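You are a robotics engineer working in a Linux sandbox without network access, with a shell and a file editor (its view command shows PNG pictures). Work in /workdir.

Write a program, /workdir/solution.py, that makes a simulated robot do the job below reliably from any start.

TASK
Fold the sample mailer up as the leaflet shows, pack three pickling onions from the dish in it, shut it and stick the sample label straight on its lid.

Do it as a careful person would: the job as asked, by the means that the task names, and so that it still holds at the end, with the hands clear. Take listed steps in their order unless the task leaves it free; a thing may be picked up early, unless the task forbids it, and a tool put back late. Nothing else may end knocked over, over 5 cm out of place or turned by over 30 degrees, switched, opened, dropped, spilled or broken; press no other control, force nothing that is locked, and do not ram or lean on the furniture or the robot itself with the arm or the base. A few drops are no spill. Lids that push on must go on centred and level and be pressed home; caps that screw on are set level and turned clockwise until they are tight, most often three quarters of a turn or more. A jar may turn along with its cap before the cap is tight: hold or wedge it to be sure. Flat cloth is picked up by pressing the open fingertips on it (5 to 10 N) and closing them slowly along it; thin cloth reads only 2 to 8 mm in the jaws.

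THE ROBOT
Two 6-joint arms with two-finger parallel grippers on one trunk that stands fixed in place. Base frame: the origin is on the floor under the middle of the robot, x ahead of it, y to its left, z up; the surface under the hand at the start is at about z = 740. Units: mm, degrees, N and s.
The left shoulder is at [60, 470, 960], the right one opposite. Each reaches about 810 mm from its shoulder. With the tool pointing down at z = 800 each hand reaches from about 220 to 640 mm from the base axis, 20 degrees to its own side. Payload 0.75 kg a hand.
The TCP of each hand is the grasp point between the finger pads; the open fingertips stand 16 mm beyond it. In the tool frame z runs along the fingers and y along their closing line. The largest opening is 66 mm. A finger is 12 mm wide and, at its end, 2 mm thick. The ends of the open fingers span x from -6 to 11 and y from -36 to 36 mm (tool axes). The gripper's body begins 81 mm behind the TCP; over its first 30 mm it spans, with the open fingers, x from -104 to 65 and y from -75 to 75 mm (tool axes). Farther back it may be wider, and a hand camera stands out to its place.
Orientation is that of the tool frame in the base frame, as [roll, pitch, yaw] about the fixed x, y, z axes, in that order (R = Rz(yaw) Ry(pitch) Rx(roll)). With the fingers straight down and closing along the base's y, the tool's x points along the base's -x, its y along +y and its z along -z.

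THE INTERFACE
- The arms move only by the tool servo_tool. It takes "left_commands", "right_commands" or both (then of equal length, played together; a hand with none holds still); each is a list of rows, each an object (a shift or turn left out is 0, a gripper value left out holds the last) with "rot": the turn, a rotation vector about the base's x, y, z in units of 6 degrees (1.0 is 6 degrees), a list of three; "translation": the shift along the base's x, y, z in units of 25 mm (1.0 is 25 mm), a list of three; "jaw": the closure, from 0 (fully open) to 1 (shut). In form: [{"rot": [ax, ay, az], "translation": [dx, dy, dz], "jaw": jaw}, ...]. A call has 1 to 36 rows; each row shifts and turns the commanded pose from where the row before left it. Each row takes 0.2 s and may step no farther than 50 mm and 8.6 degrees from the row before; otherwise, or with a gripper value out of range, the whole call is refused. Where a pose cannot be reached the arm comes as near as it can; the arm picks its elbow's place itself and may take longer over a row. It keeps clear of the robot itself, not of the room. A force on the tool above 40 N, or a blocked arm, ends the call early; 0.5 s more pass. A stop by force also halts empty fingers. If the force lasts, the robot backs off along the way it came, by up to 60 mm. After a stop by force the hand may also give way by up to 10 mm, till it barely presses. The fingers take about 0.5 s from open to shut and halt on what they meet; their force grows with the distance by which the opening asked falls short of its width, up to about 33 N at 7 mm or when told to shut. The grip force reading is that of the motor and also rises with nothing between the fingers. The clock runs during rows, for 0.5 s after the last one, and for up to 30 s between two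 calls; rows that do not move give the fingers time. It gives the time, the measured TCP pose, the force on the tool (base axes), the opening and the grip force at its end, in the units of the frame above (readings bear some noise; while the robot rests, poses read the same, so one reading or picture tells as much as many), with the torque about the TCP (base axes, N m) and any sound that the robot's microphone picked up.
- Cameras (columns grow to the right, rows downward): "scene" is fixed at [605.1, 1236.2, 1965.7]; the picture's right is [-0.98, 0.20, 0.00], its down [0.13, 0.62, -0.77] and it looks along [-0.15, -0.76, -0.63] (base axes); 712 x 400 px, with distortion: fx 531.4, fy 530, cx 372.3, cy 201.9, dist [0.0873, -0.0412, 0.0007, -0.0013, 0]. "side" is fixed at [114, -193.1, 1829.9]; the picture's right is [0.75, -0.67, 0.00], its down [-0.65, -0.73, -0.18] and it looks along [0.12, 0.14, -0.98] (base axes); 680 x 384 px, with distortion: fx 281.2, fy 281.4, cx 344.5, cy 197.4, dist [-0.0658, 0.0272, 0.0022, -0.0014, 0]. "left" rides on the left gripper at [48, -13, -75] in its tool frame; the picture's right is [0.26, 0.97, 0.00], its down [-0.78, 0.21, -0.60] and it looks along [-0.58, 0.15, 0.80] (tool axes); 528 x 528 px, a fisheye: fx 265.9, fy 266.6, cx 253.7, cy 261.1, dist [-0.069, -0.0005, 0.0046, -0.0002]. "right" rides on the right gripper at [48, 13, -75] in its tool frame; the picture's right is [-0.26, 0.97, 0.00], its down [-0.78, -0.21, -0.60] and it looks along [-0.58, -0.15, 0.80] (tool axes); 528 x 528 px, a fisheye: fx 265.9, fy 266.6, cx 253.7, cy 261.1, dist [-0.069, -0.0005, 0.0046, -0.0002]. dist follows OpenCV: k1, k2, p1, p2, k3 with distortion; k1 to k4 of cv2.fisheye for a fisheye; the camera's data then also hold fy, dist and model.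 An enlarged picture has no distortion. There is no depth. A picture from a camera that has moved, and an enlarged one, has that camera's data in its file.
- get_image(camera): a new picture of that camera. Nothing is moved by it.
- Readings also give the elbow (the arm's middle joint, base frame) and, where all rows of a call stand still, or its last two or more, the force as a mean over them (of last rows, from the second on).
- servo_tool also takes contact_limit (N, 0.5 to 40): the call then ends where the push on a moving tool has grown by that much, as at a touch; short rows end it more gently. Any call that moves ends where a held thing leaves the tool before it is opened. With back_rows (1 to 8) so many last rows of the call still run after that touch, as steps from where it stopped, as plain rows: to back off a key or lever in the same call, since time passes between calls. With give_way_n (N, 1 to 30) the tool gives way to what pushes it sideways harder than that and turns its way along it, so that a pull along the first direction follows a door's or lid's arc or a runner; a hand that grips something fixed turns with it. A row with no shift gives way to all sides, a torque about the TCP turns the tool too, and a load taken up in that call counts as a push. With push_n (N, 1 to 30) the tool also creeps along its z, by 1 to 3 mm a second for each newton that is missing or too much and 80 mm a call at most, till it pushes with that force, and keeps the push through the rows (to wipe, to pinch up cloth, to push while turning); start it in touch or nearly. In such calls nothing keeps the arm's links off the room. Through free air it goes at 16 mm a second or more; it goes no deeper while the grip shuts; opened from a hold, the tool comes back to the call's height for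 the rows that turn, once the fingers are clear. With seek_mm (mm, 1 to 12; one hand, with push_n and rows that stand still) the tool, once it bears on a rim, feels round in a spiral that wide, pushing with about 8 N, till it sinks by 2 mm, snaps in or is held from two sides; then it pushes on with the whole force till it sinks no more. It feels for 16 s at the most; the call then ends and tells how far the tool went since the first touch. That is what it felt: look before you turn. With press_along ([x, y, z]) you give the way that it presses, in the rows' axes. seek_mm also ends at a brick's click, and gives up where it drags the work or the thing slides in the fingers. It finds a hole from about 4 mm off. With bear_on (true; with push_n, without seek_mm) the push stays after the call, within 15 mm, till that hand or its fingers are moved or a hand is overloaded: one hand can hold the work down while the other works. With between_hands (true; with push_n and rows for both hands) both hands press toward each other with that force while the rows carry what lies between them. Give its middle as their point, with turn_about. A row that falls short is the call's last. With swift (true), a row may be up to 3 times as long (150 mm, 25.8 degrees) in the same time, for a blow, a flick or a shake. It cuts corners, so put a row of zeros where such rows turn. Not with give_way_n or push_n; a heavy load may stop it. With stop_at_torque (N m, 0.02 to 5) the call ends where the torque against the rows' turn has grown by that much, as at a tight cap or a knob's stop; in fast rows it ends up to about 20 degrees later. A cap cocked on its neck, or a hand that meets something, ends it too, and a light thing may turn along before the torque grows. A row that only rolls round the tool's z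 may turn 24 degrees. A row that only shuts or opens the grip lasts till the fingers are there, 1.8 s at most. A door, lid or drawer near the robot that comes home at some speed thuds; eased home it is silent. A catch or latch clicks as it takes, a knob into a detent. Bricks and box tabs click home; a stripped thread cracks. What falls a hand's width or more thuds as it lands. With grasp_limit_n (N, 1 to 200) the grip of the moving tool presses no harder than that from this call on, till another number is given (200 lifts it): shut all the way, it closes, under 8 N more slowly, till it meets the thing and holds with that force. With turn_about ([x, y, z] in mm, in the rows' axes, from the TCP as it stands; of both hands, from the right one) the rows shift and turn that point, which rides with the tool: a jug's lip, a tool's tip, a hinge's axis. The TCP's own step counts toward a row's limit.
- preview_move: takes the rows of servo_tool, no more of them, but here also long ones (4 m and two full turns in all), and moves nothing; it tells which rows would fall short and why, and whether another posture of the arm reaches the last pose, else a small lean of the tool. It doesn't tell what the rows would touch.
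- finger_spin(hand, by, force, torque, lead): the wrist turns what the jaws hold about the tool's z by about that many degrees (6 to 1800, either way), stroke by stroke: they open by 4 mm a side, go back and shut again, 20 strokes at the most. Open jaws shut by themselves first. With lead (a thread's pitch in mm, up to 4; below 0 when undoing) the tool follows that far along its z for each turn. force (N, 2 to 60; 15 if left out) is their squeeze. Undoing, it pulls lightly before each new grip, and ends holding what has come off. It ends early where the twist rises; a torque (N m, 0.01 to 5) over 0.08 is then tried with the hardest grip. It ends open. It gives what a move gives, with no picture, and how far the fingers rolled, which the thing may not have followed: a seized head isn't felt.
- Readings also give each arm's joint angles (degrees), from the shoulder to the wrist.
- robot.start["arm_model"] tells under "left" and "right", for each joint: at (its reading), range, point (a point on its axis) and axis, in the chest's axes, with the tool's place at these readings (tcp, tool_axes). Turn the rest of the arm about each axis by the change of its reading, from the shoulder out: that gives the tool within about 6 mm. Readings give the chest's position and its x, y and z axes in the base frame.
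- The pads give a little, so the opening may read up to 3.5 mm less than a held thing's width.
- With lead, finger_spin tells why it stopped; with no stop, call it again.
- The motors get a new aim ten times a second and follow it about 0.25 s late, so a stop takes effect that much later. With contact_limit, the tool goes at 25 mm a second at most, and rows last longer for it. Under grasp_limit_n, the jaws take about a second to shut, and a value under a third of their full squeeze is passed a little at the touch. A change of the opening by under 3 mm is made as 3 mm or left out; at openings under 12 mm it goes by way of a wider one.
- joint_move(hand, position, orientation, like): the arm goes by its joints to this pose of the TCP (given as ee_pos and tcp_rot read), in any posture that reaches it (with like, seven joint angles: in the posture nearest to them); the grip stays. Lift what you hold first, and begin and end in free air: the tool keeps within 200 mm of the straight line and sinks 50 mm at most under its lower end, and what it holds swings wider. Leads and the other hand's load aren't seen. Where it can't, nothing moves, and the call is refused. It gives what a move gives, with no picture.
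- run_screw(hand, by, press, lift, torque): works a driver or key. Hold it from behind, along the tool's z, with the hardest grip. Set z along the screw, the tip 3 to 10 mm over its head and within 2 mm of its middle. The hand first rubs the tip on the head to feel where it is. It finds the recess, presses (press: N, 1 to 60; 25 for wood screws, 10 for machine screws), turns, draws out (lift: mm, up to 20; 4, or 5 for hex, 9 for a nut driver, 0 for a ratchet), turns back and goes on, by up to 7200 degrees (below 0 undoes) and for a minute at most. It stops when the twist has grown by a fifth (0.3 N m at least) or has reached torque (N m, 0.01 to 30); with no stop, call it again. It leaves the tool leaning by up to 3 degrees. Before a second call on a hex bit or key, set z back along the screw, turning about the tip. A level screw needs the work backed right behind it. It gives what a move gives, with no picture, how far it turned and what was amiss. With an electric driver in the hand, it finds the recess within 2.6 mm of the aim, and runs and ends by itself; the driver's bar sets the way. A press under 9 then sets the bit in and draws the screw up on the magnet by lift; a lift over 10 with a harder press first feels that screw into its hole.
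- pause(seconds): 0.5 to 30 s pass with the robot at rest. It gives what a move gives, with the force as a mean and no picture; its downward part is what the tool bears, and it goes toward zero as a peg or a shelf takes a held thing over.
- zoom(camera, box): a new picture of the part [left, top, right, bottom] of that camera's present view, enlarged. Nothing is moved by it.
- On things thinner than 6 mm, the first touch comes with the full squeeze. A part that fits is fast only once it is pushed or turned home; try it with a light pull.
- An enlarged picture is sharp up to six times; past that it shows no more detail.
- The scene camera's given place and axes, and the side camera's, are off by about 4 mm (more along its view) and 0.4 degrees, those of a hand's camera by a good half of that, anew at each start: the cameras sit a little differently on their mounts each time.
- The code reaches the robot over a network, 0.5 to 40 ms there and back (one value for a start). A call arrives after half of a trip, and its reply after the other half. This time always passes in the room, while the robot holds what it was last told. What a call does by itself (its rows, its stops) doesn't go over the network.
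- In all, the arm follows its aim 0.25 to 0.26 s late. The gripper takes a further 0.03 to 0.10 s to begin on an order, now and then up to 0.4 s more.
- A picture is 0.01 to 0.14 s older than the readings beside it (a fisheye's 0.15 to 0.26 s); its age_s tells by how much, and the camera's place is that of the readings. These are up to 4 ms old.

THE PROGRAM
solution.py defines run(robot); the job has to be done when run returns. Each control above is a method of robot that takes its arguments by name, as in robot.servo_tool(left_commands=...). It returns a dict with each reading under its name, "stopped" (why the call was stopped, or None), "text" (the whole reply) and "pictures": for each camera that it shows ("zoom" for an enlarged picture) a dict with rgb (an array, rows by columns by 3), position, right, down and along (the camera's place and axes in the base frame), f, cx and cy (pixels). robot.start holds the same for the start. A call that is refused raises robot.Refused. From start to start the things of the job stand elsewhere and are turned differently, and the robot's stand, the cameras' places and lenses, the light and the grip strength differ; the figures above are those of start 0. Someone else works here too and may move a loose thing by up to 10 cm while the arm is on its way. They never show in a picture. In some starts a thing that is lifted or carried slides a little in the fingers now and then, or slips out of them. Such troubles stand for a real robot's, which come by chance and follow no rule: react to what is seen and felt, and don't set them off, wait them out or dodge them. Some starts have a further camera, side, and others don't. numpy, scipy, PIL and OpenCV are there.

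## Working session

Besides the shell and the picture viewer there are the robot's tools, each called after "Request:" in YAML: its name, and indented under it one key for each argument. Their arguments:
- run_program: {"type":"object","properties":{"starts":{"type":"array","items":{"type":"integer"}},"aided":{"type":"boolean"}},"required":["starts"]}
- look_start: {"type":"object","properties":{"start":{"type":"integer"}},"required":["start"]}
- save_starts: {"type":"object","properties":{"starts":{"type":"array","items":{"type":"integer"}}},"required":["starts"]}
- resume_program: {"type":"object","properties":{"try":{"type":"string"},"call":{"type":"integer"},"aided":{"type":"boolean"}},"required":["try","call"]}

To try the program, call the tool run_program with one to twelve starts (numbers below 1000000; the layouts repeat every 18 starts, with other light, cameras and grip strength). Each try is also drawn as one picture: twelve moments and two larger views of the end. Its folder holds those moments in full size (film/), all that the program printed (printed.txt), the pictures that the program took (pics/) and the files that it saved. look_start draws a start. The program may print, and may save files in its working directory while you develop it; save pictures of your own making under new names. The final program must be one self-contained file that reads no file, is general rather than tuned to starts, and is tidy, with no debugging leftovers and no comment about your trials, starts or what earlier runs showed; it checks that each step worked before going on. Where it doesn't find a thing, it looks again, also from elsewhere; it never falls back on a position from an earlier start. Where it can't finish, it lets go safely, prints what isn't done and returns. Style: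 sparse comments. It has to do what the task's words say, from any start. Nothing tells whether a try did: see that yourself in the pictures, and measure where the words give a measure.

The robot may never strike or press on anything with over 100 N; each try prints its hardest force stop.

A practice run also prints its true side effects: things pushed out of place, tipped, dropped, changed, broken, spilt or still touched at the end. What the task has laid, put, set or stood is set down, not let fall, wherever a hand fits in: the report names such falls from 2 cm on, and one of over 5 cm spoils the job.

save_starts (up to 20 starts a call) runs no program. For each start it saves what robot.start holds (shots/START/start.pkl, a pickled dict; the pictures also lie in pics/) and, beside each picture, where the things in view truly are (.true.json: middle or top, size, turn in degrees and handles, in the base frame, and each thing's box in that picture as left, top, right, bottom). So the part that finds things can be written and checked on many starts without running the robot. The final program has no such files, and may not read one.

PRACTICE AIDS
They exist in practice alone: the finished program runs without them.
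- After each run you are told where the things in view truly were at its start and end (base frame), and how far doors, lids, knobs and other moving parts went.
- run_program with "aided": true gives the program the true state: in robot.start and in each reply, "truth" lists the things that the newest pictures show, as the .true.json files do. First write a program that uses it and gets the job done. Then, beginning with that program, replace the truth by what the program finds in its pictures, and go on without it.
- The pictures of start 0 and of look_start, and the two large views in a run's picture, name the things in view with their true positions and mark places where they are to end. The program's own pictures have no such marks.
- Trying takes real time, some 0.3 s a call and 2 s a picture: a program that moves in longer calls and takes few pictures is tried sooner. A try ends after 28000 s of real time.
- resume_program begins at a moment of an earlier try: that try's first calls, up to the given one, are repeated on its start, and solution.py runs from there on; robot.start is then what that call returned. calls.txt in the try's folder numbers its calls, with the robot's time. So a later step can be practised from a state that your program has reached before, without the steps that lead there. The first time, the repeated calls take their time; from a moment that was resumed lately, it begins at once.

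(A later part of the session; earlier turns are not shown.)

```bash
cd /workdir && cat src/e_arm.py src/f_rig.py
```

```text
JOINTS = (0, 1, 3, 4, 5, 6)
STIFFNESS = vec(1.3, 4.0, 4.5, 0.7, 2.6, 0.15)  # N m a degree


class FixedCamera:
    """A room camera's error of place and aim."""

    def __init__(self):
        self.errors, self.white = np.zeros(6), None
        self.spread = np.diag(np.repeat([5.0, 0.4], 3) ** 2)

    def state(self):
        return None

    def camera(self, given, state):
        T = shifted(given, self.errors)
        return T, T[:3, 3], np.eye(6)


class Hand:
    """One arm: its readings, its last command, and the model of where it truly is."""

    def __init__(self, name, start):
        self.name, self.side = name, 1 if name == "left" else -1
        model = start["arm_model"][name]
        chest = vec(*start["chest position"])
        self.at = np.array(model["at"])[list(JOINTS)]
        self.range = np.array(model["range"])[list(JOINTS)]
        self.points = np.array(model["point"])[list(JOINTS)] + chest
        self.axes = np.array([unit(model["axis"][j]) for j in JOINTS])
        axes = Rotation.from_matrix(np.array(model["tool_axes"]).T).as_matrix()
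        self.home = pose(axes, model["tcp"] + chest)
        self.update(start)
        self.jaw = 0.0
        # A joint rests short of its command: by its play in the way it last went, and by its sag.
        self.lag = vec(0.18, 0.7, 0.4, 0.16, 0.18, 0.12, 0.66, 0.53, 0.38, 0.38, 0.2, 0.7, 0.4)
        self.lag_spread = np.diag(np.r_[np.zeros(6), 0.03 + 0.12 * self.lag] ** 2)
        self.restart()
        # Joint offsets, then the shift and turn of the camera on its mount.
        self.errors, self.white = np.zeros(12), None
        self.spread = np.diag(vec(0.6, 0.8, 0.8, 2.5, 2.5, 3.5, 2.5, 2.5, 2.5, 0.25, 0.25, 0.25) ** 2)
        self.local = np.zeros(6)

    def update(self, reply):
        n = self.name
        R = Rotation.from_euler("xyz", reply[n + "_tcp_rot"], degrees=True).as_matrix()
        self.read = pose(R, reply[n + "_ee_pos"])
        self.q = np.array(reply[n + "_joint angles"], float)[list(JOINTS)]
        self.force = vec(*reply[n + "_ft_force"])
        self.width = reply[n + "_gripper_width"]

    def restart(self):
        """At the start and after a stop, the command is the one that keeps the arm where it is."""
        self.goal, self.bend, self.lean, self.push = self.q.copy(), np.zeros(6), np.zeros(6), np.zeros(3)
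        self.command = self.chain(self.q + self.lag_terms(self.q) @ self.lag)[0]
        self.lag_spread[:6, :6] += np.diag([2, 2, 3, 0.8, 0.5, 0.2]) ** 2

    def step(self, q, jaw, push):
        """The servo row that brings the arm to these joint angles, pushing with that force."""
        bend = self.deflection(q, push)
        self.lean = np.clip(self.lean + (q + bend - self.goal - self.bend) / 0.15, -1, 1)
        self.goal, self.bend, self.jaw, self.push = q, bend, jaw, push
        d = difference(self.chain(q + bend + self.lag_terms(q) @ self.lag)[0], self.command)
        d /= max(1, np.linalg.norm(d[:3]) / 49, np.linalg.norm(d[3:]) / 8.5)
        self.command = shifted(self.command, d)
        return {"translation": (d[:3] / 25).tolist(), "rot": (d[3:] / 6).tolist(), "jaw": float(jaw)}

    def lag_terms(self, q):
        T, axes, points = self.chain(q)
        weight = T[:3, 3] - 120 * T[:3, 2]
        levers = ((1, (weight - points[1]) / 400), (2, (weight - points[2]) / 300),
                  (1, (points[2] - points[1]) / 300), (3, T[:3, 2]), (4, T[:3, 2]))
        A = np.hstack([np.diag(self.lean), np.zeros((6, 7))])
        for k, (j, lever) in enumerate(levers):
            A[j, 6 + k] = axes[j] @ np.cross(lever, Z)
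        for j in (1, 2):
            A[j, 10 + j] = self.lean[j] * (abs(A[j, 5 + j]) - 1)
        return A

    def learn_lag(self, drift):
        """Refines the lag, and where the command really lies, from a hand at rest in free air."""
        J, P = self.jacobian(self.q)[1], self.lag_spread
        P[:3, :3] += np.eye(3) * drift ** 2
        H = np.hstack([-np.eye(6), J @ self.lag_terms(self.q)])
        H[3:, 3:6] = -self.read[:3, :3]
        noise = J @ np.diag((0.25 + self.lag[:6] * (1 - np.abs(self.lean))) ** 2) @ J.T + 0.01 * np.eye(6)
        gain = P @ H.T @ np.linalg.inv(H @ P @ H.T + noise)
        step = gain @ (difference(self.command, self.read) - H[:, 6:] @ self.lag)
        self.lag_spread = P - gain @ H @ P
        self.lag = self.lag + step[6:]
        self.command = shifted(self.command, np.r_[step[:3], self.read[:3, :3] @ step[3:6]])

    def chain(self, q):
        """Tool pose, and each joint's axis and point, at these joint angles."""
        T, axes, points = np.eye(4), [], []
        turns = Rotation.from_rotvec(self.axes * np.radians(q - self.at)[:, None]).as_matrix()
        for R, a, p in zip(turns, self.axes, self.points):
            axes.append(T[:3, :3] @ a)
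            points.append(apply(T, p))
            T = T @ pose(R, p - R @ p)
        return T @ self.home, np.array(axes), np.array(points)

    def jacobian(self, q):
        T, axes, points = self.chain(q)
        return T, np.vstack([np.radians(np.cross(axes, T[:3, 3] - points)).T, axes.T])

    def state(self):
        return self.q.copy(), self.read.copy()

    def corrected(self, q, read):
        return self.chain(q + self.errors[:6])[0] @ inv(self.chain(q)[0]) @ read

    def camera(self, given, state):
        """True camera pose, the TCP, and how both change with each calibration error."""
        tool = self.corrected(*state)
        T = tool @ shifted(np.eye(4), self.errors[6:]) @ inv(state[1]) @ given
        J = self.jacobian(state[0] + self.errors[:6])[1]
        return T, tool[:3, 3], np.hstack([J, np.kron(np.eye(2), tool[:3, :3])])

    @property
    def T(self):
        """Where the tool truly is."""
        return shifted(self.corrected(self.q, self.read), self.local)

    @property
    def aimed(self):
        """Where the tool is meant to be."""
        return shifted(self.chain(self.goal + self.errors[:6])[0], self.local)

    def deflection(self, q, force):
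        return np.degrees(self.jacobian(q)[1][:3].T @ force) / 1000 / STIFFNESS

    def solve(self, target, q, offset=0.0):
        """Joint angles near q that give this pose, and by how much they miss it."""
        scale = vec(1, 1, 1, 3, 3, 3)
        for _ in range(30):
            T, J = self.jacobian(q)
            e = difference(target, T) * scale
            if np.abs(e).max() < 0.05:
                break
            J = J * scale[:, None]
            step = np.linalg.solve(J.T @ J + 0.01 * np.eye(6), J.T @ e)
            q = np.clip(q + step / max(1, np.abs(step).max() / 15), *(self.range.T + [[3], [-3]] + offset))
        return q, np.abs(e).max()

    def posture(self, target):
        """Joint angles for a pose, with the elbow up and the wrist bent down."""
        for roll in (0, 110, -110):
            q, miss = self.solve(shifted(target, -self.local), vec(40, 20, 80, 0, 70, roll), self.errors[:6])
            if miss < 1.5 and q[4] > 0:
                return q - self.errors[:6]
        raise OutOfReach(f"the {self.name} hand can't reach {np.round(target[:3, 3])}")


def difference(A, B):
    return np.r_[A[:3, 3] - B[:3, 3], rotvec(A[:3, :3] @ B[:3, :3].T)]


def shifted(T, d):
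    d = np.asarray(d, float)
    R = T[:3, :3] if len(d) == 3 else from_rotvec(d[3:]) @ T[:3, :3]
    return pose(R, T[:3, 3] + d[:3])


def between(A, B, t):
    return shifted(A, difference(B, A) * t)


class Rig:
    """Both arms and the cameras; poses given to it are true ones in the base frame."""

    def __init__(self, robot):
        self.robot = robot
        self.left, self.right = Hand("left", robot.start), Hand("right", robot.start)
        self.hands = (self.left, self.right)
        self.fixed = {n: View(p) for n, p in robot.start["pictures"].items() if n not in ("left", "right")}
        self.sources = {"left": self.left, "right": self.right, **{name: FixedCamera() for name in self.fixed}}
        self.reply = robot.start

    def take(self, reply):
        self.reply = reply
        heard(reply)
        for hand in self.hands:
            hand.update(reply)
        return reply

    def wait(self, seconds=0.5):
        self.take(self.robot.pause(seconds=seconds))

    def shot(self, camera, box=None):
        if box is None:
            picture = seen(self.robot.get_image(camera=camera))["pictures"][camera]
        else:
            picture = seen(self.robot.zoom(camera=camera, box=[int(b) for b in box]))["pictures"]["zoom"]
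        source = self.sources[camera]
        return Shot(picture, source, (0.8, 0.2) if source in self.hands else (0.3, 0.02))

    def close_ups(self, points, margin):
        """What each room camera shows of these points and that many mm around them."""
        shots = []
        for name, view in self.fixed.items():
            uv, size = view.project(points), view.rgb.shape[1::-1]
            pad = margin * view.f[0] / np.linalg.norm(points.mean(0) - view.T[:3, 3])
            low, high = np.clip([uv.min(0) - pad, uv.max(0) + pad], 0, size)
            if min(high - low) > 20:
                shots.append(self.shot(name, [*low, *high]))
        return shots

    def plan(self, paths, speed, spin):
        """Joint angles, jaw values and pushes, row by row, for paths played in step."""
        rows = {hand: [] for hand in paths}
        q = {h: h.goal + h.errors[:6] for h in paths}
        here = {h: (h.aimed, h.jaw, h.push) for h in paths}
        for k in range(max(len(path) for path in paths.values())):
            goal = {}
            for hand, path in paths.items():
                step = path[min(k, len(path) - 1)]
                step = step if isinstance(step, tuple) else (step,)
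                goal[hand] = [old if new is None else new for new, old in zip(step + (None, None), here[hand])]
            count = 1
            for hand in paths:
                d = difference(goal[hand][0], here[hand][0])
                count = max(count, np.linalg.norm(d[:3]) / speed, np.linalg.norm(d[3:]) / spin,
                            np.linalg.norm(goal[hand][2] - here[hand][2]) / 4)
            count = int(np.ceil(count - 1e-3))
            for hand in paths:
                (A, _, a), (B, jaw, b) = here[hand], goal[hand]
                for t in np.arange(1, count + 1) / count:
                    target = shifted(between(A, B, t), -hand.local)
                    q[hand], miss = hand.solve(target, q[hand], hand.errors[:6])
                    if miss > 1.5:
                        raise OutOfReach(f"the {hand.name} hand can't reach {np.round(target[:3, 3])} ({np.round(q[hand])})")
                    rows[hand].append((q[hand] - hand.errors[:6], jaw, a + (b - a) * t))
            here = goal
        return rows

    def play(self, rows, **options):
        while count := min(36, len(next(iter(rows.values())))):
            commands = {hand.name + "_commands": [hand.step(*row) for row in path[:count]] for hand, path in rows.items()}
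            stopped = self.take(self.robot.servo_tool(**commands, **options))["stopped"]
            if stopped:
                log("STOP", stopped[:70])
                rows = {h: rows.get(h) or [(h.goal, h.jaw, h.push)] * len(next(iter(rows.values()))) for h in self.hands}
                for hand in self.hands:
                    hand.restart()
                row = re.search(r"row (\d+).*held thing", stopped)
                if not row:
                    return stopped
                count = int(row[1]) - 1 if int(row[1]) > 1 else 0
            rows = {hand: path[count:] for hand, path in rows.items()}
        return None

    def move(self, paths, speed=30, spin=7, **options):
        """paths: hand -> poses, or (pose, jaw, push) with None for no change. Tells why it was stopped, if it was."""
        return self.play(self.plan(paths, speed, spin), **options)

    def swing(self, goals):
        """Takes each hand to its (joint angles, jaw) by the joints, so that the wrist rolls the way it can."""
        count = 1
        for hand, (q, _) in goals.items():
            poses = [hand.chain(p)[0] for p in np.linspace(hand.goal, q, 9)]
            d = np.array([difference(A, B) for A, B in zip(poses, poses[1:])]) * 8
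            count = max(count, *np.linalg.norm(d[:, :3], axis=1) / 32, *np.linalg.norm(d[:, 3:], axis=1) / 7.5)
        rows = {h: [(p, jaw, np.zeros(3)) for p in np.linspace(h.goal, q, int(count) + 2)[1:]]
                for h, (q, jaw) in goals.items()}
        if stopped := self.play(rows):
            raise Failed(f"a hand met something on its way: {stopped}")

    def fly(self, paths, speed=30, spin=7, within=None):
        """A move through free air; with a tolerance, the hands are then trimmed to it."""
        rows = self.plan(paths, speed, spin)
        stopped = self.play({hand: path + path[-1:] for hand, path in rows.items()})
        for attempt in range(5):
            if stopped:
                raise Failed(f"a hand met something on its way: {stopped}")
            for hand in rows:
                hand.learn_lag(0.2 if attempt == 0 else 1.0)
            rows = {h: [(h.goal, h.jaw, h.push)] * 2 for h in rows
                    if within and attempt < 4 and np.linalg.norm(difference(h.aimed, h.T)[:3]) > within}
            if not rows:
                return
            for hand in rows:
                off = hand.goal - hand.q
                hand.lean = np.where(np.abs(off) > 0.12, np.sign(off), hand.lean)
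            stopped = self.play(rows)
```

```bash
cd /workdir && cat src/g_job.py src/h_fold.py
```

```text
def lean(degrees, heading=0.0):
    """The way from the fingertips to the wrist: tilted from upright toward u, turned by heading toward v."""
    return vec(sin(degrees) * cos(heading), sin(degrees) * sin(heading), cos(degrees))


def facing(degrees, heading, roll):
    """The camera's side of a leaning hand: toward the robot at no heading and roll, upward at a roll of 90."""
    level = vec(sin(heading), -cos(heading), 0)
    return level * cos(roll) + np.cross(level, lean(degrees, heading)) * sin(roll)


class Bench:
    """Moves given in the mailer's frame. side is 1 for the right hand and -1 for the left, which mirrors u."""

    def __init__(self, rig, mailer):
        self.rig, self.mailer = rig, mailer

    def hand(self, side):
        return self.rig.right if side > 0 else self.rig.left

    def along(self, side, v):
        return self.mailer.T[:3, :3] @ (vec(side, 1, 1) * v)

    def tool(self, side, at, back, camera=-Y, finger=None, gap=66.0):
        """Tool pose with the shut fingertips at a point, or the tip of the finger that lies toward `finger`."""
        R = aim(-self.along(side, back), self.along(side, camera))
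        tip = vec(2, 0, 16)
        if finger is not None:
            tip[1] = np.sign(R[:, 1] @ self.along(side, finger)) * (gap / 2 + 0.5)
        return pose(R, apply(self.mailer.T, vec(side, 1, 1) * at) - R @ tip)

    def above(self, T, height):
        return shifted(T, (0, 0, max(0.0, TABLE + height - T[2, 3])))

    def rise(self, hands, height):
        paths = {h: [(self.above(h.aimed, height), None, np.zeros(3))] for h in hands if h.aimed[2, 3] < TABLE + height - 2}
        if paths:
            self.rig.fly(paths)

    def rest(self, hand):
        """Joint angles at which a hand waits on its own side of the mailer."""
        return hand.posture(self.tool(-hand.side, vec(250, -25, 130), Z))

    def park(self, *sides, height=100):
        hands = [self.hand(side) for side in sides]
        self.rise(hands, height)
        self.rig.swing({h: (np.r_[self.rest(h)[:3], h.goal[3:]], h.jaw) for h in hands})
        self.rig.swing({h: (self.rest(h), h.jaw) for h in hands})

    def travel(self, goals, height=60, within=1.5):
        """Each hand rises, crosses over at that height and comes down to its (pose, jaw)."""
        self.rise(goals, height)
        ends = {h: (h.posture(self.above(T, height)), jaw) for h, (T, jaw) in goals.items()}
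        turning = {h: end for h, end in ends.items() if np.abs(end[0] - h.goal)[3:].max() > 70}
        if turning:
            self.rig.swing({h: (np.r_[self.rest(h)[:3], h.goal[3:]], h.jaw) for h in turning})
            self.rig.swing({h: (np.r_[h.goal[:3], q[3:]], jaw) for h, (q, jaw) in turning.items()})
        self.rig.swing(ends)
        self.rig.fly({h: [T] for h, (T, _) in goals.items()}, within=within)

    def go(self, side, T, jaw, height=60):
        self.travel({self.hand(side): (T, jaw)}, height)

    def expect(self, **angles):
        self.mailer.angles.update(angles)

    def views(self):
        rig, frames = self.rig, self.mailer.frames()
        points = np.vstack([apply(F, P[::4]) for F, P in zip(frames, PANEL_GRID) if len(P)])
        return rig.close_ups(points, 70) + [rig.shot(hand.name) for hand in rig.hands]

    def look(self, **ranges):
        """Finds the mailer anew, with the named creases anywhere in their ranges. Tells how far it has moved."""
        before, shots = self.mailer, self.views()
        free = {name: 3.0 for name, angle in before.angles.items() if abs(angle) > 0.5}
        free.update({name: 8.0 for name in ranges})

        def fitted(guess):
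            for shot in shots:
                shot.place()
            return fit(guess, shots, (8, 8, 4), free, (16, 9, 5, 3, 3))

        found = fitted(before)
        elsewhere = search(before, shots, 120, np.arange(-30, 31, 10))
        if np.abs((elsewhere.place - found.place) * (1, 1, 3)).max() > 14:
            found = max([(agreement(m, shots), k, m) for k, m in enumerate(fitted(g) for g in (elsewhere, before))])[2]
        for name, (low, high) in ranges.items():
            guesses = [Mailer(*found.place, {**found.angles, name: a}) for a in np.arange(low, high + 1, 7.0)]
            guess = max(guesses + [found], key=lambda m: agreement(m, shots, 4))
            if abs(guess.angles[name] - found.angles[name]) > 7:
                found = fitted(guess)
        self.mailer = found
        looked(self, shots, ranges)
        return np.abs((found.place - before.place) * (1, 1, 2)).max()

    def touch(self, goals, force):
        """Lowers each hand from over its pose till it presses on what lies there. Tells how much higher that is."""
        rig = self.rig
        rig.move({h: [shifted(T, (0, 0, 6))] * 2 for h, T in goals.items()}, speed=6)
        heights = {h: [h.T[2, 3] - T[2, 3]] for h, T in goals.items()}
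        for h in goals:
            h.command = shifted(h.command, (0, 0, heights[h][0] - 6))
        moving = list(goals)
        for height in np.arange(1.5, -14, -2):
            rig.move({h: [shifted(goals[h], (0, 0, height))] for h in moving}, speed=3)
            for h in moving:
                heights[h].append(h.T[2, 3] - goals[h][2, 3])
            moving = [h for h in moving if heights[h][-1] < height + 2.6 or heights[h][-2] > heights[h][-1] + 0.7]
            if not moving:
                break
        else:
            raise Failed("a hand felt no surface under it")
        for h, T in goals.items():
            log("   touch", h.name, np.array(heights[h]), "xy", (h.T - T)[:2, 3], h.force)
        rig.move({h: [(shifted(T, (0, 0, heights[h][-1])), None, -force * Z)] for h, T in goals.items()})
        return [heights[h][-1] for h in goals]

    def land(self, goals, force):
        """A touch at table level, which also corrects the hands' height."""
        for hand, height in zip(goals, self.touch(goals, force)):
            hand.local[2] -= height

    def hold(self, side, at, back, camera=-Y, height=60, force=18):
        """Presses the card on the table with one hand's shut fingertips."""
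        hand, T = self.hand(side), self.tool(side, vec(*at, CARD + 1), back, camera)
        self.go(side, shifted(T, (0, 0, 22)), 1, height)
        self.land({hand: T}, force)

    def lift_off(self, *sides):
        hands = [self.hand(side) for side in sides]
        self.rig.move({h: [(shifted(h.aimed, (0, 0, 15)), None, np.zeros(3))] for h in hands}, speed=8)

    def drag(self, place, points):
        """Slides the card to a place under both hands' fingertips."""
        def tools():
            R = self.mailer.T[:3, :3].T
            return {self.hand(s): self.tool(s, vec(*points, CARD + 1), R @ lean(25, -90 * s) * (s, 1, 1),
                                            R @ -X * (s, 1, 1)) for s in (1, -1)}

        self.travel({h: (shifted(T, (0, 0, 22)), 1) for h, T in tools().items()})
        self.land(tools(), 9)
        first, paths = self.mailer.place, {h: [] for h in self.rig.hands}
        last = tools()
        for t in np.linspace(0.2, 1, 5):
            self.mailer.place = first + (place - first) * t * 1.2
            for h, T in tools().items():
                paths[h].append((T, None, -9 * Z + 3 * unit(T[:3, 3] - last[h][:3, 3] + 1e-6)))
            last = tools()
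        self.rig.move(paths, speed=16, spin=5)
        self.lift_off(1, -1)
        self.mailer.place = place

    def scoop(self, side, hinge, out, length, angle, force, camera=-Y, height=60):
        """Bends a flat flap up: one fingertip bears on its edge and carries it by friction. Tells if it held."""
        rig, hand, out = self.rig, self.hand(side), vec(*out, 0)
        back = out * sin(8) + Z * cos(8)

        def at(r, a, rise=0.0):
            return self.tool(side, vec(*hinge, 0.3 + rise) + r * (out * cos(a) + Z * sin(a)), back, camera, out)

        def push(a):
            return self.along(side, -0.85 * force * (out * cos(a) + Z * sin(a)))

        self.go(side, at(length + 5, 0, 22), 0, height)
        self.land({hand: at(length + 5, 0)}, 4)
        rig.move({hand: [(at(length, 0), None, push(0) - 4 * Z)]}, speed=3)
        where(self,hand,'edge',at(length,0))
        rig.move({hand: [(hand.aimed, 1, push(0) - down * Z) for down in np.repeat((3, 2, 1, 0), 3)]}, grasp_limit_n=force)
        where(self,hand,'seat',at(length,0))
        rig.move({hand: [(at(length, a), None, push(a)) for a in (6, 12, 18, 24, 30)]}, speed=3)
        lifted = hand.width
        rig.wait(1.2)
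        held = hand.width > max(30, lifted - 7)
        where(self,hand,'top %d %s'%(lifted,held),at(length,30))
        angle = angle if held else 30
        if angle > 30:
            rig.move({hand: [(at(length, a), None, push(a)) for a in np.linspace(30, angle, 5)[1:]]}, speed=3)
            where(self,hand,'top')
        rig.move({hand: [(at(length + 6, angle), 0, np.zeros(3)), at(length + 16, angle)]}, speed=4, grasp_limit_n=200)
        return held


def calibrate(rig):
    """Finds the flat blank and, by viewing it from many sides, the errors of the arms and the cameras."""
    def stand(at, z, x):
        rig.fly({h: [pose(aim(vec(1, h.side, 1) * z, vec(1, h.side, 1) * x), vec(1, h.side, 1) * at)] for h in rig.hands})
        return [rig.shot(h.name) for h in rig.hands]

    shots = stand((300, 330, 980), -Z, -X) + [rig.shot(name) for name in rig.fixed]
    for shot in shots:
        shot.source.white = shot.table_colour()
    shots = shots[2:] + rig.close_ups(np.mgrid[150:601:450, -300:301:600, TABLE:TABLE + 1].reshape(3, -1).T, 0)
    for at, z, x in (((330, 130, 900), (0, 0, -1), (-1, 0, 0)), ((330, 130, 860), (0, -0.2, -1), (0, 1, 0)),
                     ((330, 130, 840), (0, -0.6, -1), (1, 0.8, 0)), ((330, 130, 860), (0, -0.2, -1), (0, 1, 0)),
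                     ((300, 130, 860), (-0.3, -0.5, -1), (-1, 0, 0)), ((300, 130, 860), (0.4, 0, -1), (-1, -1, 0))):
        shots += stand(at, z, x)
    mailer = search(Mailer(300, 0, -90), shots, 180, np.arange(-180, 180, 10))
    spreads = {source: source.spread for source in rig.sources.values()}
    for reaches in ((40, 30, 20, 10, 5, 3), (6, 3, 3)):
        for source, spread in spreads.items():
            source.spread = spread
        for shot in shots:
            shot.place()
        mailer = fit(mailer, shots, (15, 15, 6), reaches=reaches, learn=True)
    log('calib', mailer.place, mailer.support, mailer.cost, FRESH.get('at'), rig.left.errors, rig.right.errors)
    return mailer


def suffix(side):
    return "R" if side > 0 else "L"


def arc(a, r):
    """A point at that angle and distance from a side wall's foot."""
    return 98.3 + r * cos(a), 1.5 + r * sin(a)


class Folder(Bench):
    """The folds of the leaflet. Creases spring back by nearly half, so each is bent well past square."""

    def steady(self, side):
        """Holds the mailer by its base, between the raised walls."""
        self.hold(side, (45, -5), lean(25, -15), Y, height=90)

    def lid_pose(self, a, r, u, roll, heading=0.0, tilt=58.0, force=0.0):
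        """The right hand's lower finger behind the back wall or lid, at an angle and a distance from their foot."""
        out, inward = vec(0, cos(a), sin(a)), vec(0, -sin(a), cos(a))
        T = self.tool(1, vec(u, 56.5, 1.5) + r * out - 2 * inward, lean(tilt, heading),
                      vec(0, -cos(roll), -sin(roll)), vec(0, sin(roll), -cos(roll)))
        return T, 0, self.along(1, force * inward)

    def lift_back(self):
        """Bends the lid's right wing off the table, slips a finger under it, and raises lid and back wall."""
        rig, hand, at = self.rig, self.hand(1), self.lid_pose
        self.travel({hand: (self.tool(1, vec(150, 60, 70), lean(10)), 0)})
        self.hold(-1, (30, 180), lean(35), force=14)
        self.scoop(1, (87.3, 187), (1, 0), 55.2, 30, 4.5)
        self.lift_off(-1)
        self.look(wingR=(0, 20))
        self.hold(-1, (51, -12), lean(46, -15), facing(46, -15, 12))
        self.go(1, at(3, 130, 160, 0)[0], 0)
        rig.move({hand: [at(1.5, 130, 150, 0), at(1.5, 130, 130, 0), at(4, 130, 110, 0)]}, speed=6)
        rig.move({hand: [at(12, 128, 95, 10), at(25, 125, 82, 25), at(45, 120, 75, 45, 5), at(70, 115, 70, 70, 10),
                         at(98, 110, 70, 90, 12)]}, speed=6, spin=4)
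        self.expect(back=48)
        rig.move({hand: [at(70, 115, 70, 70, 10), at(40, 120, 70, 50, 5)]}, speed=8)
        rig.fly({hand: [at(38, 115, 175, 50, 5)]}, speed=15)
        self.lift_off(-1)
        self.look(back=(0, 70))

    def crease_back(self, force):
        """Turns the back wall over onto the base and presses it."""
        rig, hand, at = self.rig, self.hand(1), self.lid_pose

        def beside(u):
            a = self.mailer.angles["back"] - 14
            return at(a, 112, u, a + 10, 8)

        self.go(1, beside(180)[0], 0)
        rig.fly({hand: [beside(70)]}, speed=15)
        over = [at(95, 96, 70, 90, 12), at(120, 84, 72, 100, 25, 52, 1), at(140, 73, 76, 106, 33, 47, 3)]
        self.expect(back=145)
        rig.move({hand: over + [at(146 + 2 * force, 66, 78, 110, 35, 45, force)]}, speed=6, spin=4)
        rig.wait(1)
        rep(self, 'over', 'wingR', 'backearR', 'lid', 'back')
        self.expect(back=82)
        rig.move({hand: [(T, 0, np.zeros(3)) for T, _, _ in over[::-1]] + [beside(70), beside(180)]}, speed=10)
        self.look(back=(50, 100), backearL=(-15, 0), backearR=(-15, 0))

    def rock(self, side, degrees):
        """Tips the mailer back by its lid, which lifts all of its front off the table."""
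        def at(a):
            a = self.mailer.angles["back"] + a
            return self.tool(side, vec(55, 56.5 + 130 * cos(a) - 6, 1.5 + 130 * sin(a)), lean(40, -50), facing(40, -50, -90))

        self.go(side, at(9), 1, 120)
        self.rig.move({self.hand(side): [at(0), at(-degrees / 2), at(-degrees)]}, speed=6)
        return [at(-degrees / 2), at(0), at(12)]

    def front_pose(self, a, r, u, force=0.0, jaw=0):
        """The right hand's foremost finger against the front wall's outside."""
        out, inward = vec(0, -cos(a), sin(a)), vec(0, sin(a), cos(a))
        back = lean(np.interp(a, (30, 90, 160), (28, 20, 12)), -70)
        T = self.tool(1, vec(u, -56.5, 1.5) + r * out - 2 * inward, back, vec(3, 1, 0), -Y, 66 * (1 - jaw))
        return T, jaw, self.along(1, force * inward)

    def lift_front(self):
        """Slips a finger under the tipped front edge, presses the base back down and raises the front wall."""
        rig, hand, at = self.rig, self.hand(1), self.front_pose

        def under(u, v, w):
            return self.tool(1, vec(u, v, w), lean(28, -70), vec(3, 1, 0), -Y)

        release = self.rock(-1, 23)
        self.go(1, under(45, -130, 36), 0, 100)
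        rig.move({hand: [under(38, -115, 14), under(35, -93, 5)]}, speed=6)
        rep(self, 'under', 'front', 'back')
        rig.move({self.hand(-1): release}, speed=8)
        self.hold(-1, (40, 2), lean(39, -7), facing(39, -7, 141), height=90, force=22)
        rep(self, 'pressed', 'front', 'back')
        self.expect(front=88)
        rig.move({hand: [at(a, r, 35, 3.3 * a / r) for a, r in ((15, 34), (35, 36), (55, 44), (72, 50), (92, 52))]}, speed=5)
        rep(self, 'up', 'front', 'back')
        rig.move({hand: [at(a, 54, 35) for a in (70, 45, 20)] + [at(18, 64, 35)]}, speed=8)
        self.expect(front=40)
        self.lift_off(-1)
        self.rise([hand], 110)
        self.look(front=(0, 60), back=(50, 80))

    def crease_front(self, force):
        rig, hand, at = self.rig, self.hand(1), self.front_pose
        first = max(self.mailer.angles["front"] - 24, 18)
        self.go(1, at(first, 64, -25)[0], 0, 110)
        rig.fly({hand: [at(first, 54, -25)]})
        self.expect(front=145)
        path = [at(a, r, -25, 3.3 * a / r) for a, r in ((45, 56), (75, 56), (95, 53)) if a > first]
        rig.move({hand: path + [at(115, 50, -25, 4, 0.3), at(135, 50, -25, 4, 0.7), at(150 + 2 * force, 50, -25, force, 1)]}, speed=4)
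        rig.wait(1)
        rep(self, 'over', 'front', 'back')
        self.expect(front=86)
        rig.move({hand: [at(a, 56, -25, 0, jaw) for a, jaw in ((130, 0.7), (110, 0.3), (85, 0), (62, 0))]}, speed=8)
        self.rise([hand], 110)
        self.look(front=(40, 100), frontearL=(-15, 0), frontearR=(-15, 0))

    def ear(self, side, end):
        """end is 1 at the back wall and -1 at the front wall."""
        rig, hand = self.rig, self.hand(side)
        name = ("back" if end > 0 else "front") + "ear" + suffix(side)

        back = lean(50, -10)

        def at(a, r, w, force=0.0):
            out, inward = vec(cos(a), -end * sin(a), 0), vec(-sin(a), -end * cos(a), 0)
            tip = vec(95, end * 58.5, w) + r * out - (3 + 6 * abs(cos(a))) * inward
            return self.tool(side, tip, back, facing(50, -10, 0)), 1, self.along(side, force * inward)

        first = self.mailer.angles[name] - 24
        self.go(side, at(first, 65, 58)[0], 1, height=58)
        rig.fly({hand: [at(first, 45, 32)[0]]})
        self.expect(**{name: 130})
        rig.move({hand: [at(a, r, w, 0.025 * a) for a, r, w in
                         ((0, 42, 30), (30, 42, 28), (55, 40, 25), (80, 38, 22), (105, 38, 20), (130, 38, 20),
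                          (143 + 9 * end, 38, 20)) if a > first]}, speed=6)
        rep(self, name, name, 'front', 'back')
        rig.wait(1)
        self.expect(**{name: 84})
        rig.move({hand: [at(a, r, w) for a, r, w in ((125, 40, 20), (100, 42, 22), (70, 48, 25), (45, 60, 35), (35, 72, 58))]}, speed=10)
        self.look(**{name: (0, 100)})

    def roll_pose(self, side, u, w, tilt, gap, pitch=0.0, inward=0.0, down=0.0):
        """The tip of the finger that is nearer the mailer's middle; the jaws lie across a side wall."""
        T = self.tool(side, vec(u, pitch / 3 - 5, w), turn(X, pitch) @ lean(tilt), -Y, -X, gap)
        return T, 1 - gap / 66, self.along(side, -vec(inward, 0, down))

    def loosen(self, side):
        """Bends a side strip off the table and sweeps it upright once."""
        rig, hand, s = self.rig, self.hand(side), suffix(side)
        for v in (0, -5, 5, 0):
            self.scoop(side, (166.6, v), (1, 0), 67.7, 66, 4.5, height=75)
            self.look(**{"inner" + s: (0, 50), "top" + s: (0, 30)})
            if self.mailer.angles["inner" + s] + self.mailer.angles["top" + s] > 22:
                break
        else:
            raise Failed("a side wall won't come off the table")

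        def ramp(u, w, tilt, force=0):
            return self.tool(side, vec(u, 0, w), lean(tilt), -Y, X), 0, self.along(side, -force * X)

        rig.fly({hand: [ramp(238, 55, 12), ramp(232, 14, 16)]})
        for T in [ramp(207, 14, 28, 1)] + [ramp(*arc(a, 100), 28, 1) for a in range(15, 91, 15)]:
            rig.move({hand: [T]}, speed=7)
            rep(self, 'swept', 'outer' + s, 'top' + s, 'inner' + s)
        rig.move({hand: [ramp(*p) for p in ((*arc(70, 106), 25), (170, 95, 20), (200, 140, 15), (235, 140, 15))]}, speed=14)
        self.look(**{"outer" + s: (0, 50), "inner" + s: (10, 60)})

    def roll(self, side):
        """Rolls a loosened strip over the ears and squeezes it till its tabs are in their slots."""
        rig, hand, s = self.rig, self.hand(side), suffix(side)
        N = ('outer' + s, 'top' + s, 'inner' + s, 'front', 'back')

        def path(*points):
            return {hand: [self.roll_pose(side, *p) for p in points]}

        rig.fly(path((225, 130, 25, 30), (215, 62, 38, 30), (195, 52, 38, 30), (*arc(28, 88), 38, 30)), within=1.5)
        rep(self, 'out', *N)
        rig.move(path((*arc(40, 74), 38, 30, 0, 1), (*arc(60, 74), 38, 45, 0, 1), (*arc(80, 74), 33, 58, 0, 2),
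                      (97, 75, 30, 58, 0, 3)), speed=4, spin=4)
        rep(self, 'up', *N)
        # Pressing close to the inner crease makes the top crease give instead.
        for p in ((93, 74, 30, 58, 0, 3, 2), (90, 71, 30, 58, 0, 3, 4), (88, 67, 28, 58, 5, 2, 5),
                  (87, 63, 25, 58, 10, 1, 5), (86, 58, 20, 58, 16, 0, 4)):
            rig.move(path(p, p), speed=3, spin=4)
            rep(self, 'break', *N)
        rig.move(path((76, 50, 10, 50, 22), (60, 34, 0, 48, 26), (56, 16, 0, 48, 26)), speed=4, spin=4)
        rep(self, 'wide', *N, pic=(side * 70, 0, 40), size=200)
        for gap in (38, 28, 20, 13, 4):
            rig.move(path(*[(min(91, 100 - gap), 16, 0, gap, 26)] * 3), speed=4, grasp_limit_n=25)
            rep(self, 'pinch %.0f' % hand.width, *N)
        rig.move(path(*[(80, 16, 0, 32, 26)] * 4, (80, 95, 0, 32, 26)), speed=8, grasp_limit_n=200)
        self.expect(**{"outer" + s: 90, "top" + s: 90, "inner" + s: 90})

    def ear_pose(self, side, u, w, gap, force=0.0):
        T = self.tool(side, vec(u, 5, w), lean(72, -5), facing(72, -5, -90))
        return T, 1 - gap / 66, self.along(side, vec(-0.2, 0, -1) * force)

    def square(self, side):
        """Draws the front and back walls upright by pressing on one side's ears and closing the fingers."""
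        rig, hand = self.rig, self.hand(side)
        for gap in (22, 32):
            rig.fly({hand: [self.ear_pose(side, 64, 86, 66)]}, within=1.5)
            w = 71 + self.touch({hand: self.ear_pose(side, 64, 71, 66)[0]}, 14)[0]
            rig.move({hand: [self.ear_pose(side, *p, 16) for p in ((60, w, 66), (58, w - 2, 46), (58, w - 3.5, gap))]}, speed=3)
            ears(self)
            if gap < 30:
                rig.move({hand: [self.ear_pose(side, 60, 82, gap)]}, speed=5)
        rig.move({hand: [self.ear_pose(side, 58, w - 3.5, 40, 10)] * 3}, speed=3)

    def seat(self, side):
        """Presses on a rolled wall so that its tabs click home."""
        hand, T = self.hand(side), self.tool(side, vec(80, 0, 72), lean(72, -5), facing(72, -5, -90))
        self.go(side, shifted(T, (0, 0, 22)), 1 - 30 / 66, 120)
        self.touch({hand: T}, 8)
        self.rig.move({hand: [(hand.aimed, None, -16 * Z)] * 2})
        self.rig.move({hand: [(shifted(T, (0, 0, 25)), None, np.zeros(3))]}, speed=8)

    def carry(self, side, place):
        """Takes the mailer by a finished side wall, slides it to a place and holds it down there."""
        rig, hand = self.rig, self.hand(side)
        self.go(side, *self.roll_pose(side, 74, 90, 0, 40, 26)[:2], 110)
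        rig.fly({hand: [self.roll_pose(side, 74, 30, 0, 40, 26)]}, within=1.5)
        rig.move({hand: [self.roll_pose(side, 92, 30, 0, 4, 26)] * 5}, grasp_limit_n=15)
        self.mailer.place = np.array(place, float)
        rig.fly({hand: [self.roll_pose(side, 92, 30, 0, 4, 26)]}, speed=15, within=1.5)
        rig.move({hand: [(hand.aimed, 1, -14 * Z)] * 2}, grasp_limit_n=200)

    def let_go(self, side):
        rig, hand = self.rig, self.hand(side)
        rig.move({hand: [(hand.aimed, None, np.zeros(3))] + [self.roll_pose(side, 74, 30, 0, 40, 26)] * 3})
        rig.fly({hand: [self.roll_pose(side, 74, 95, 0, 40, 26)]})
```

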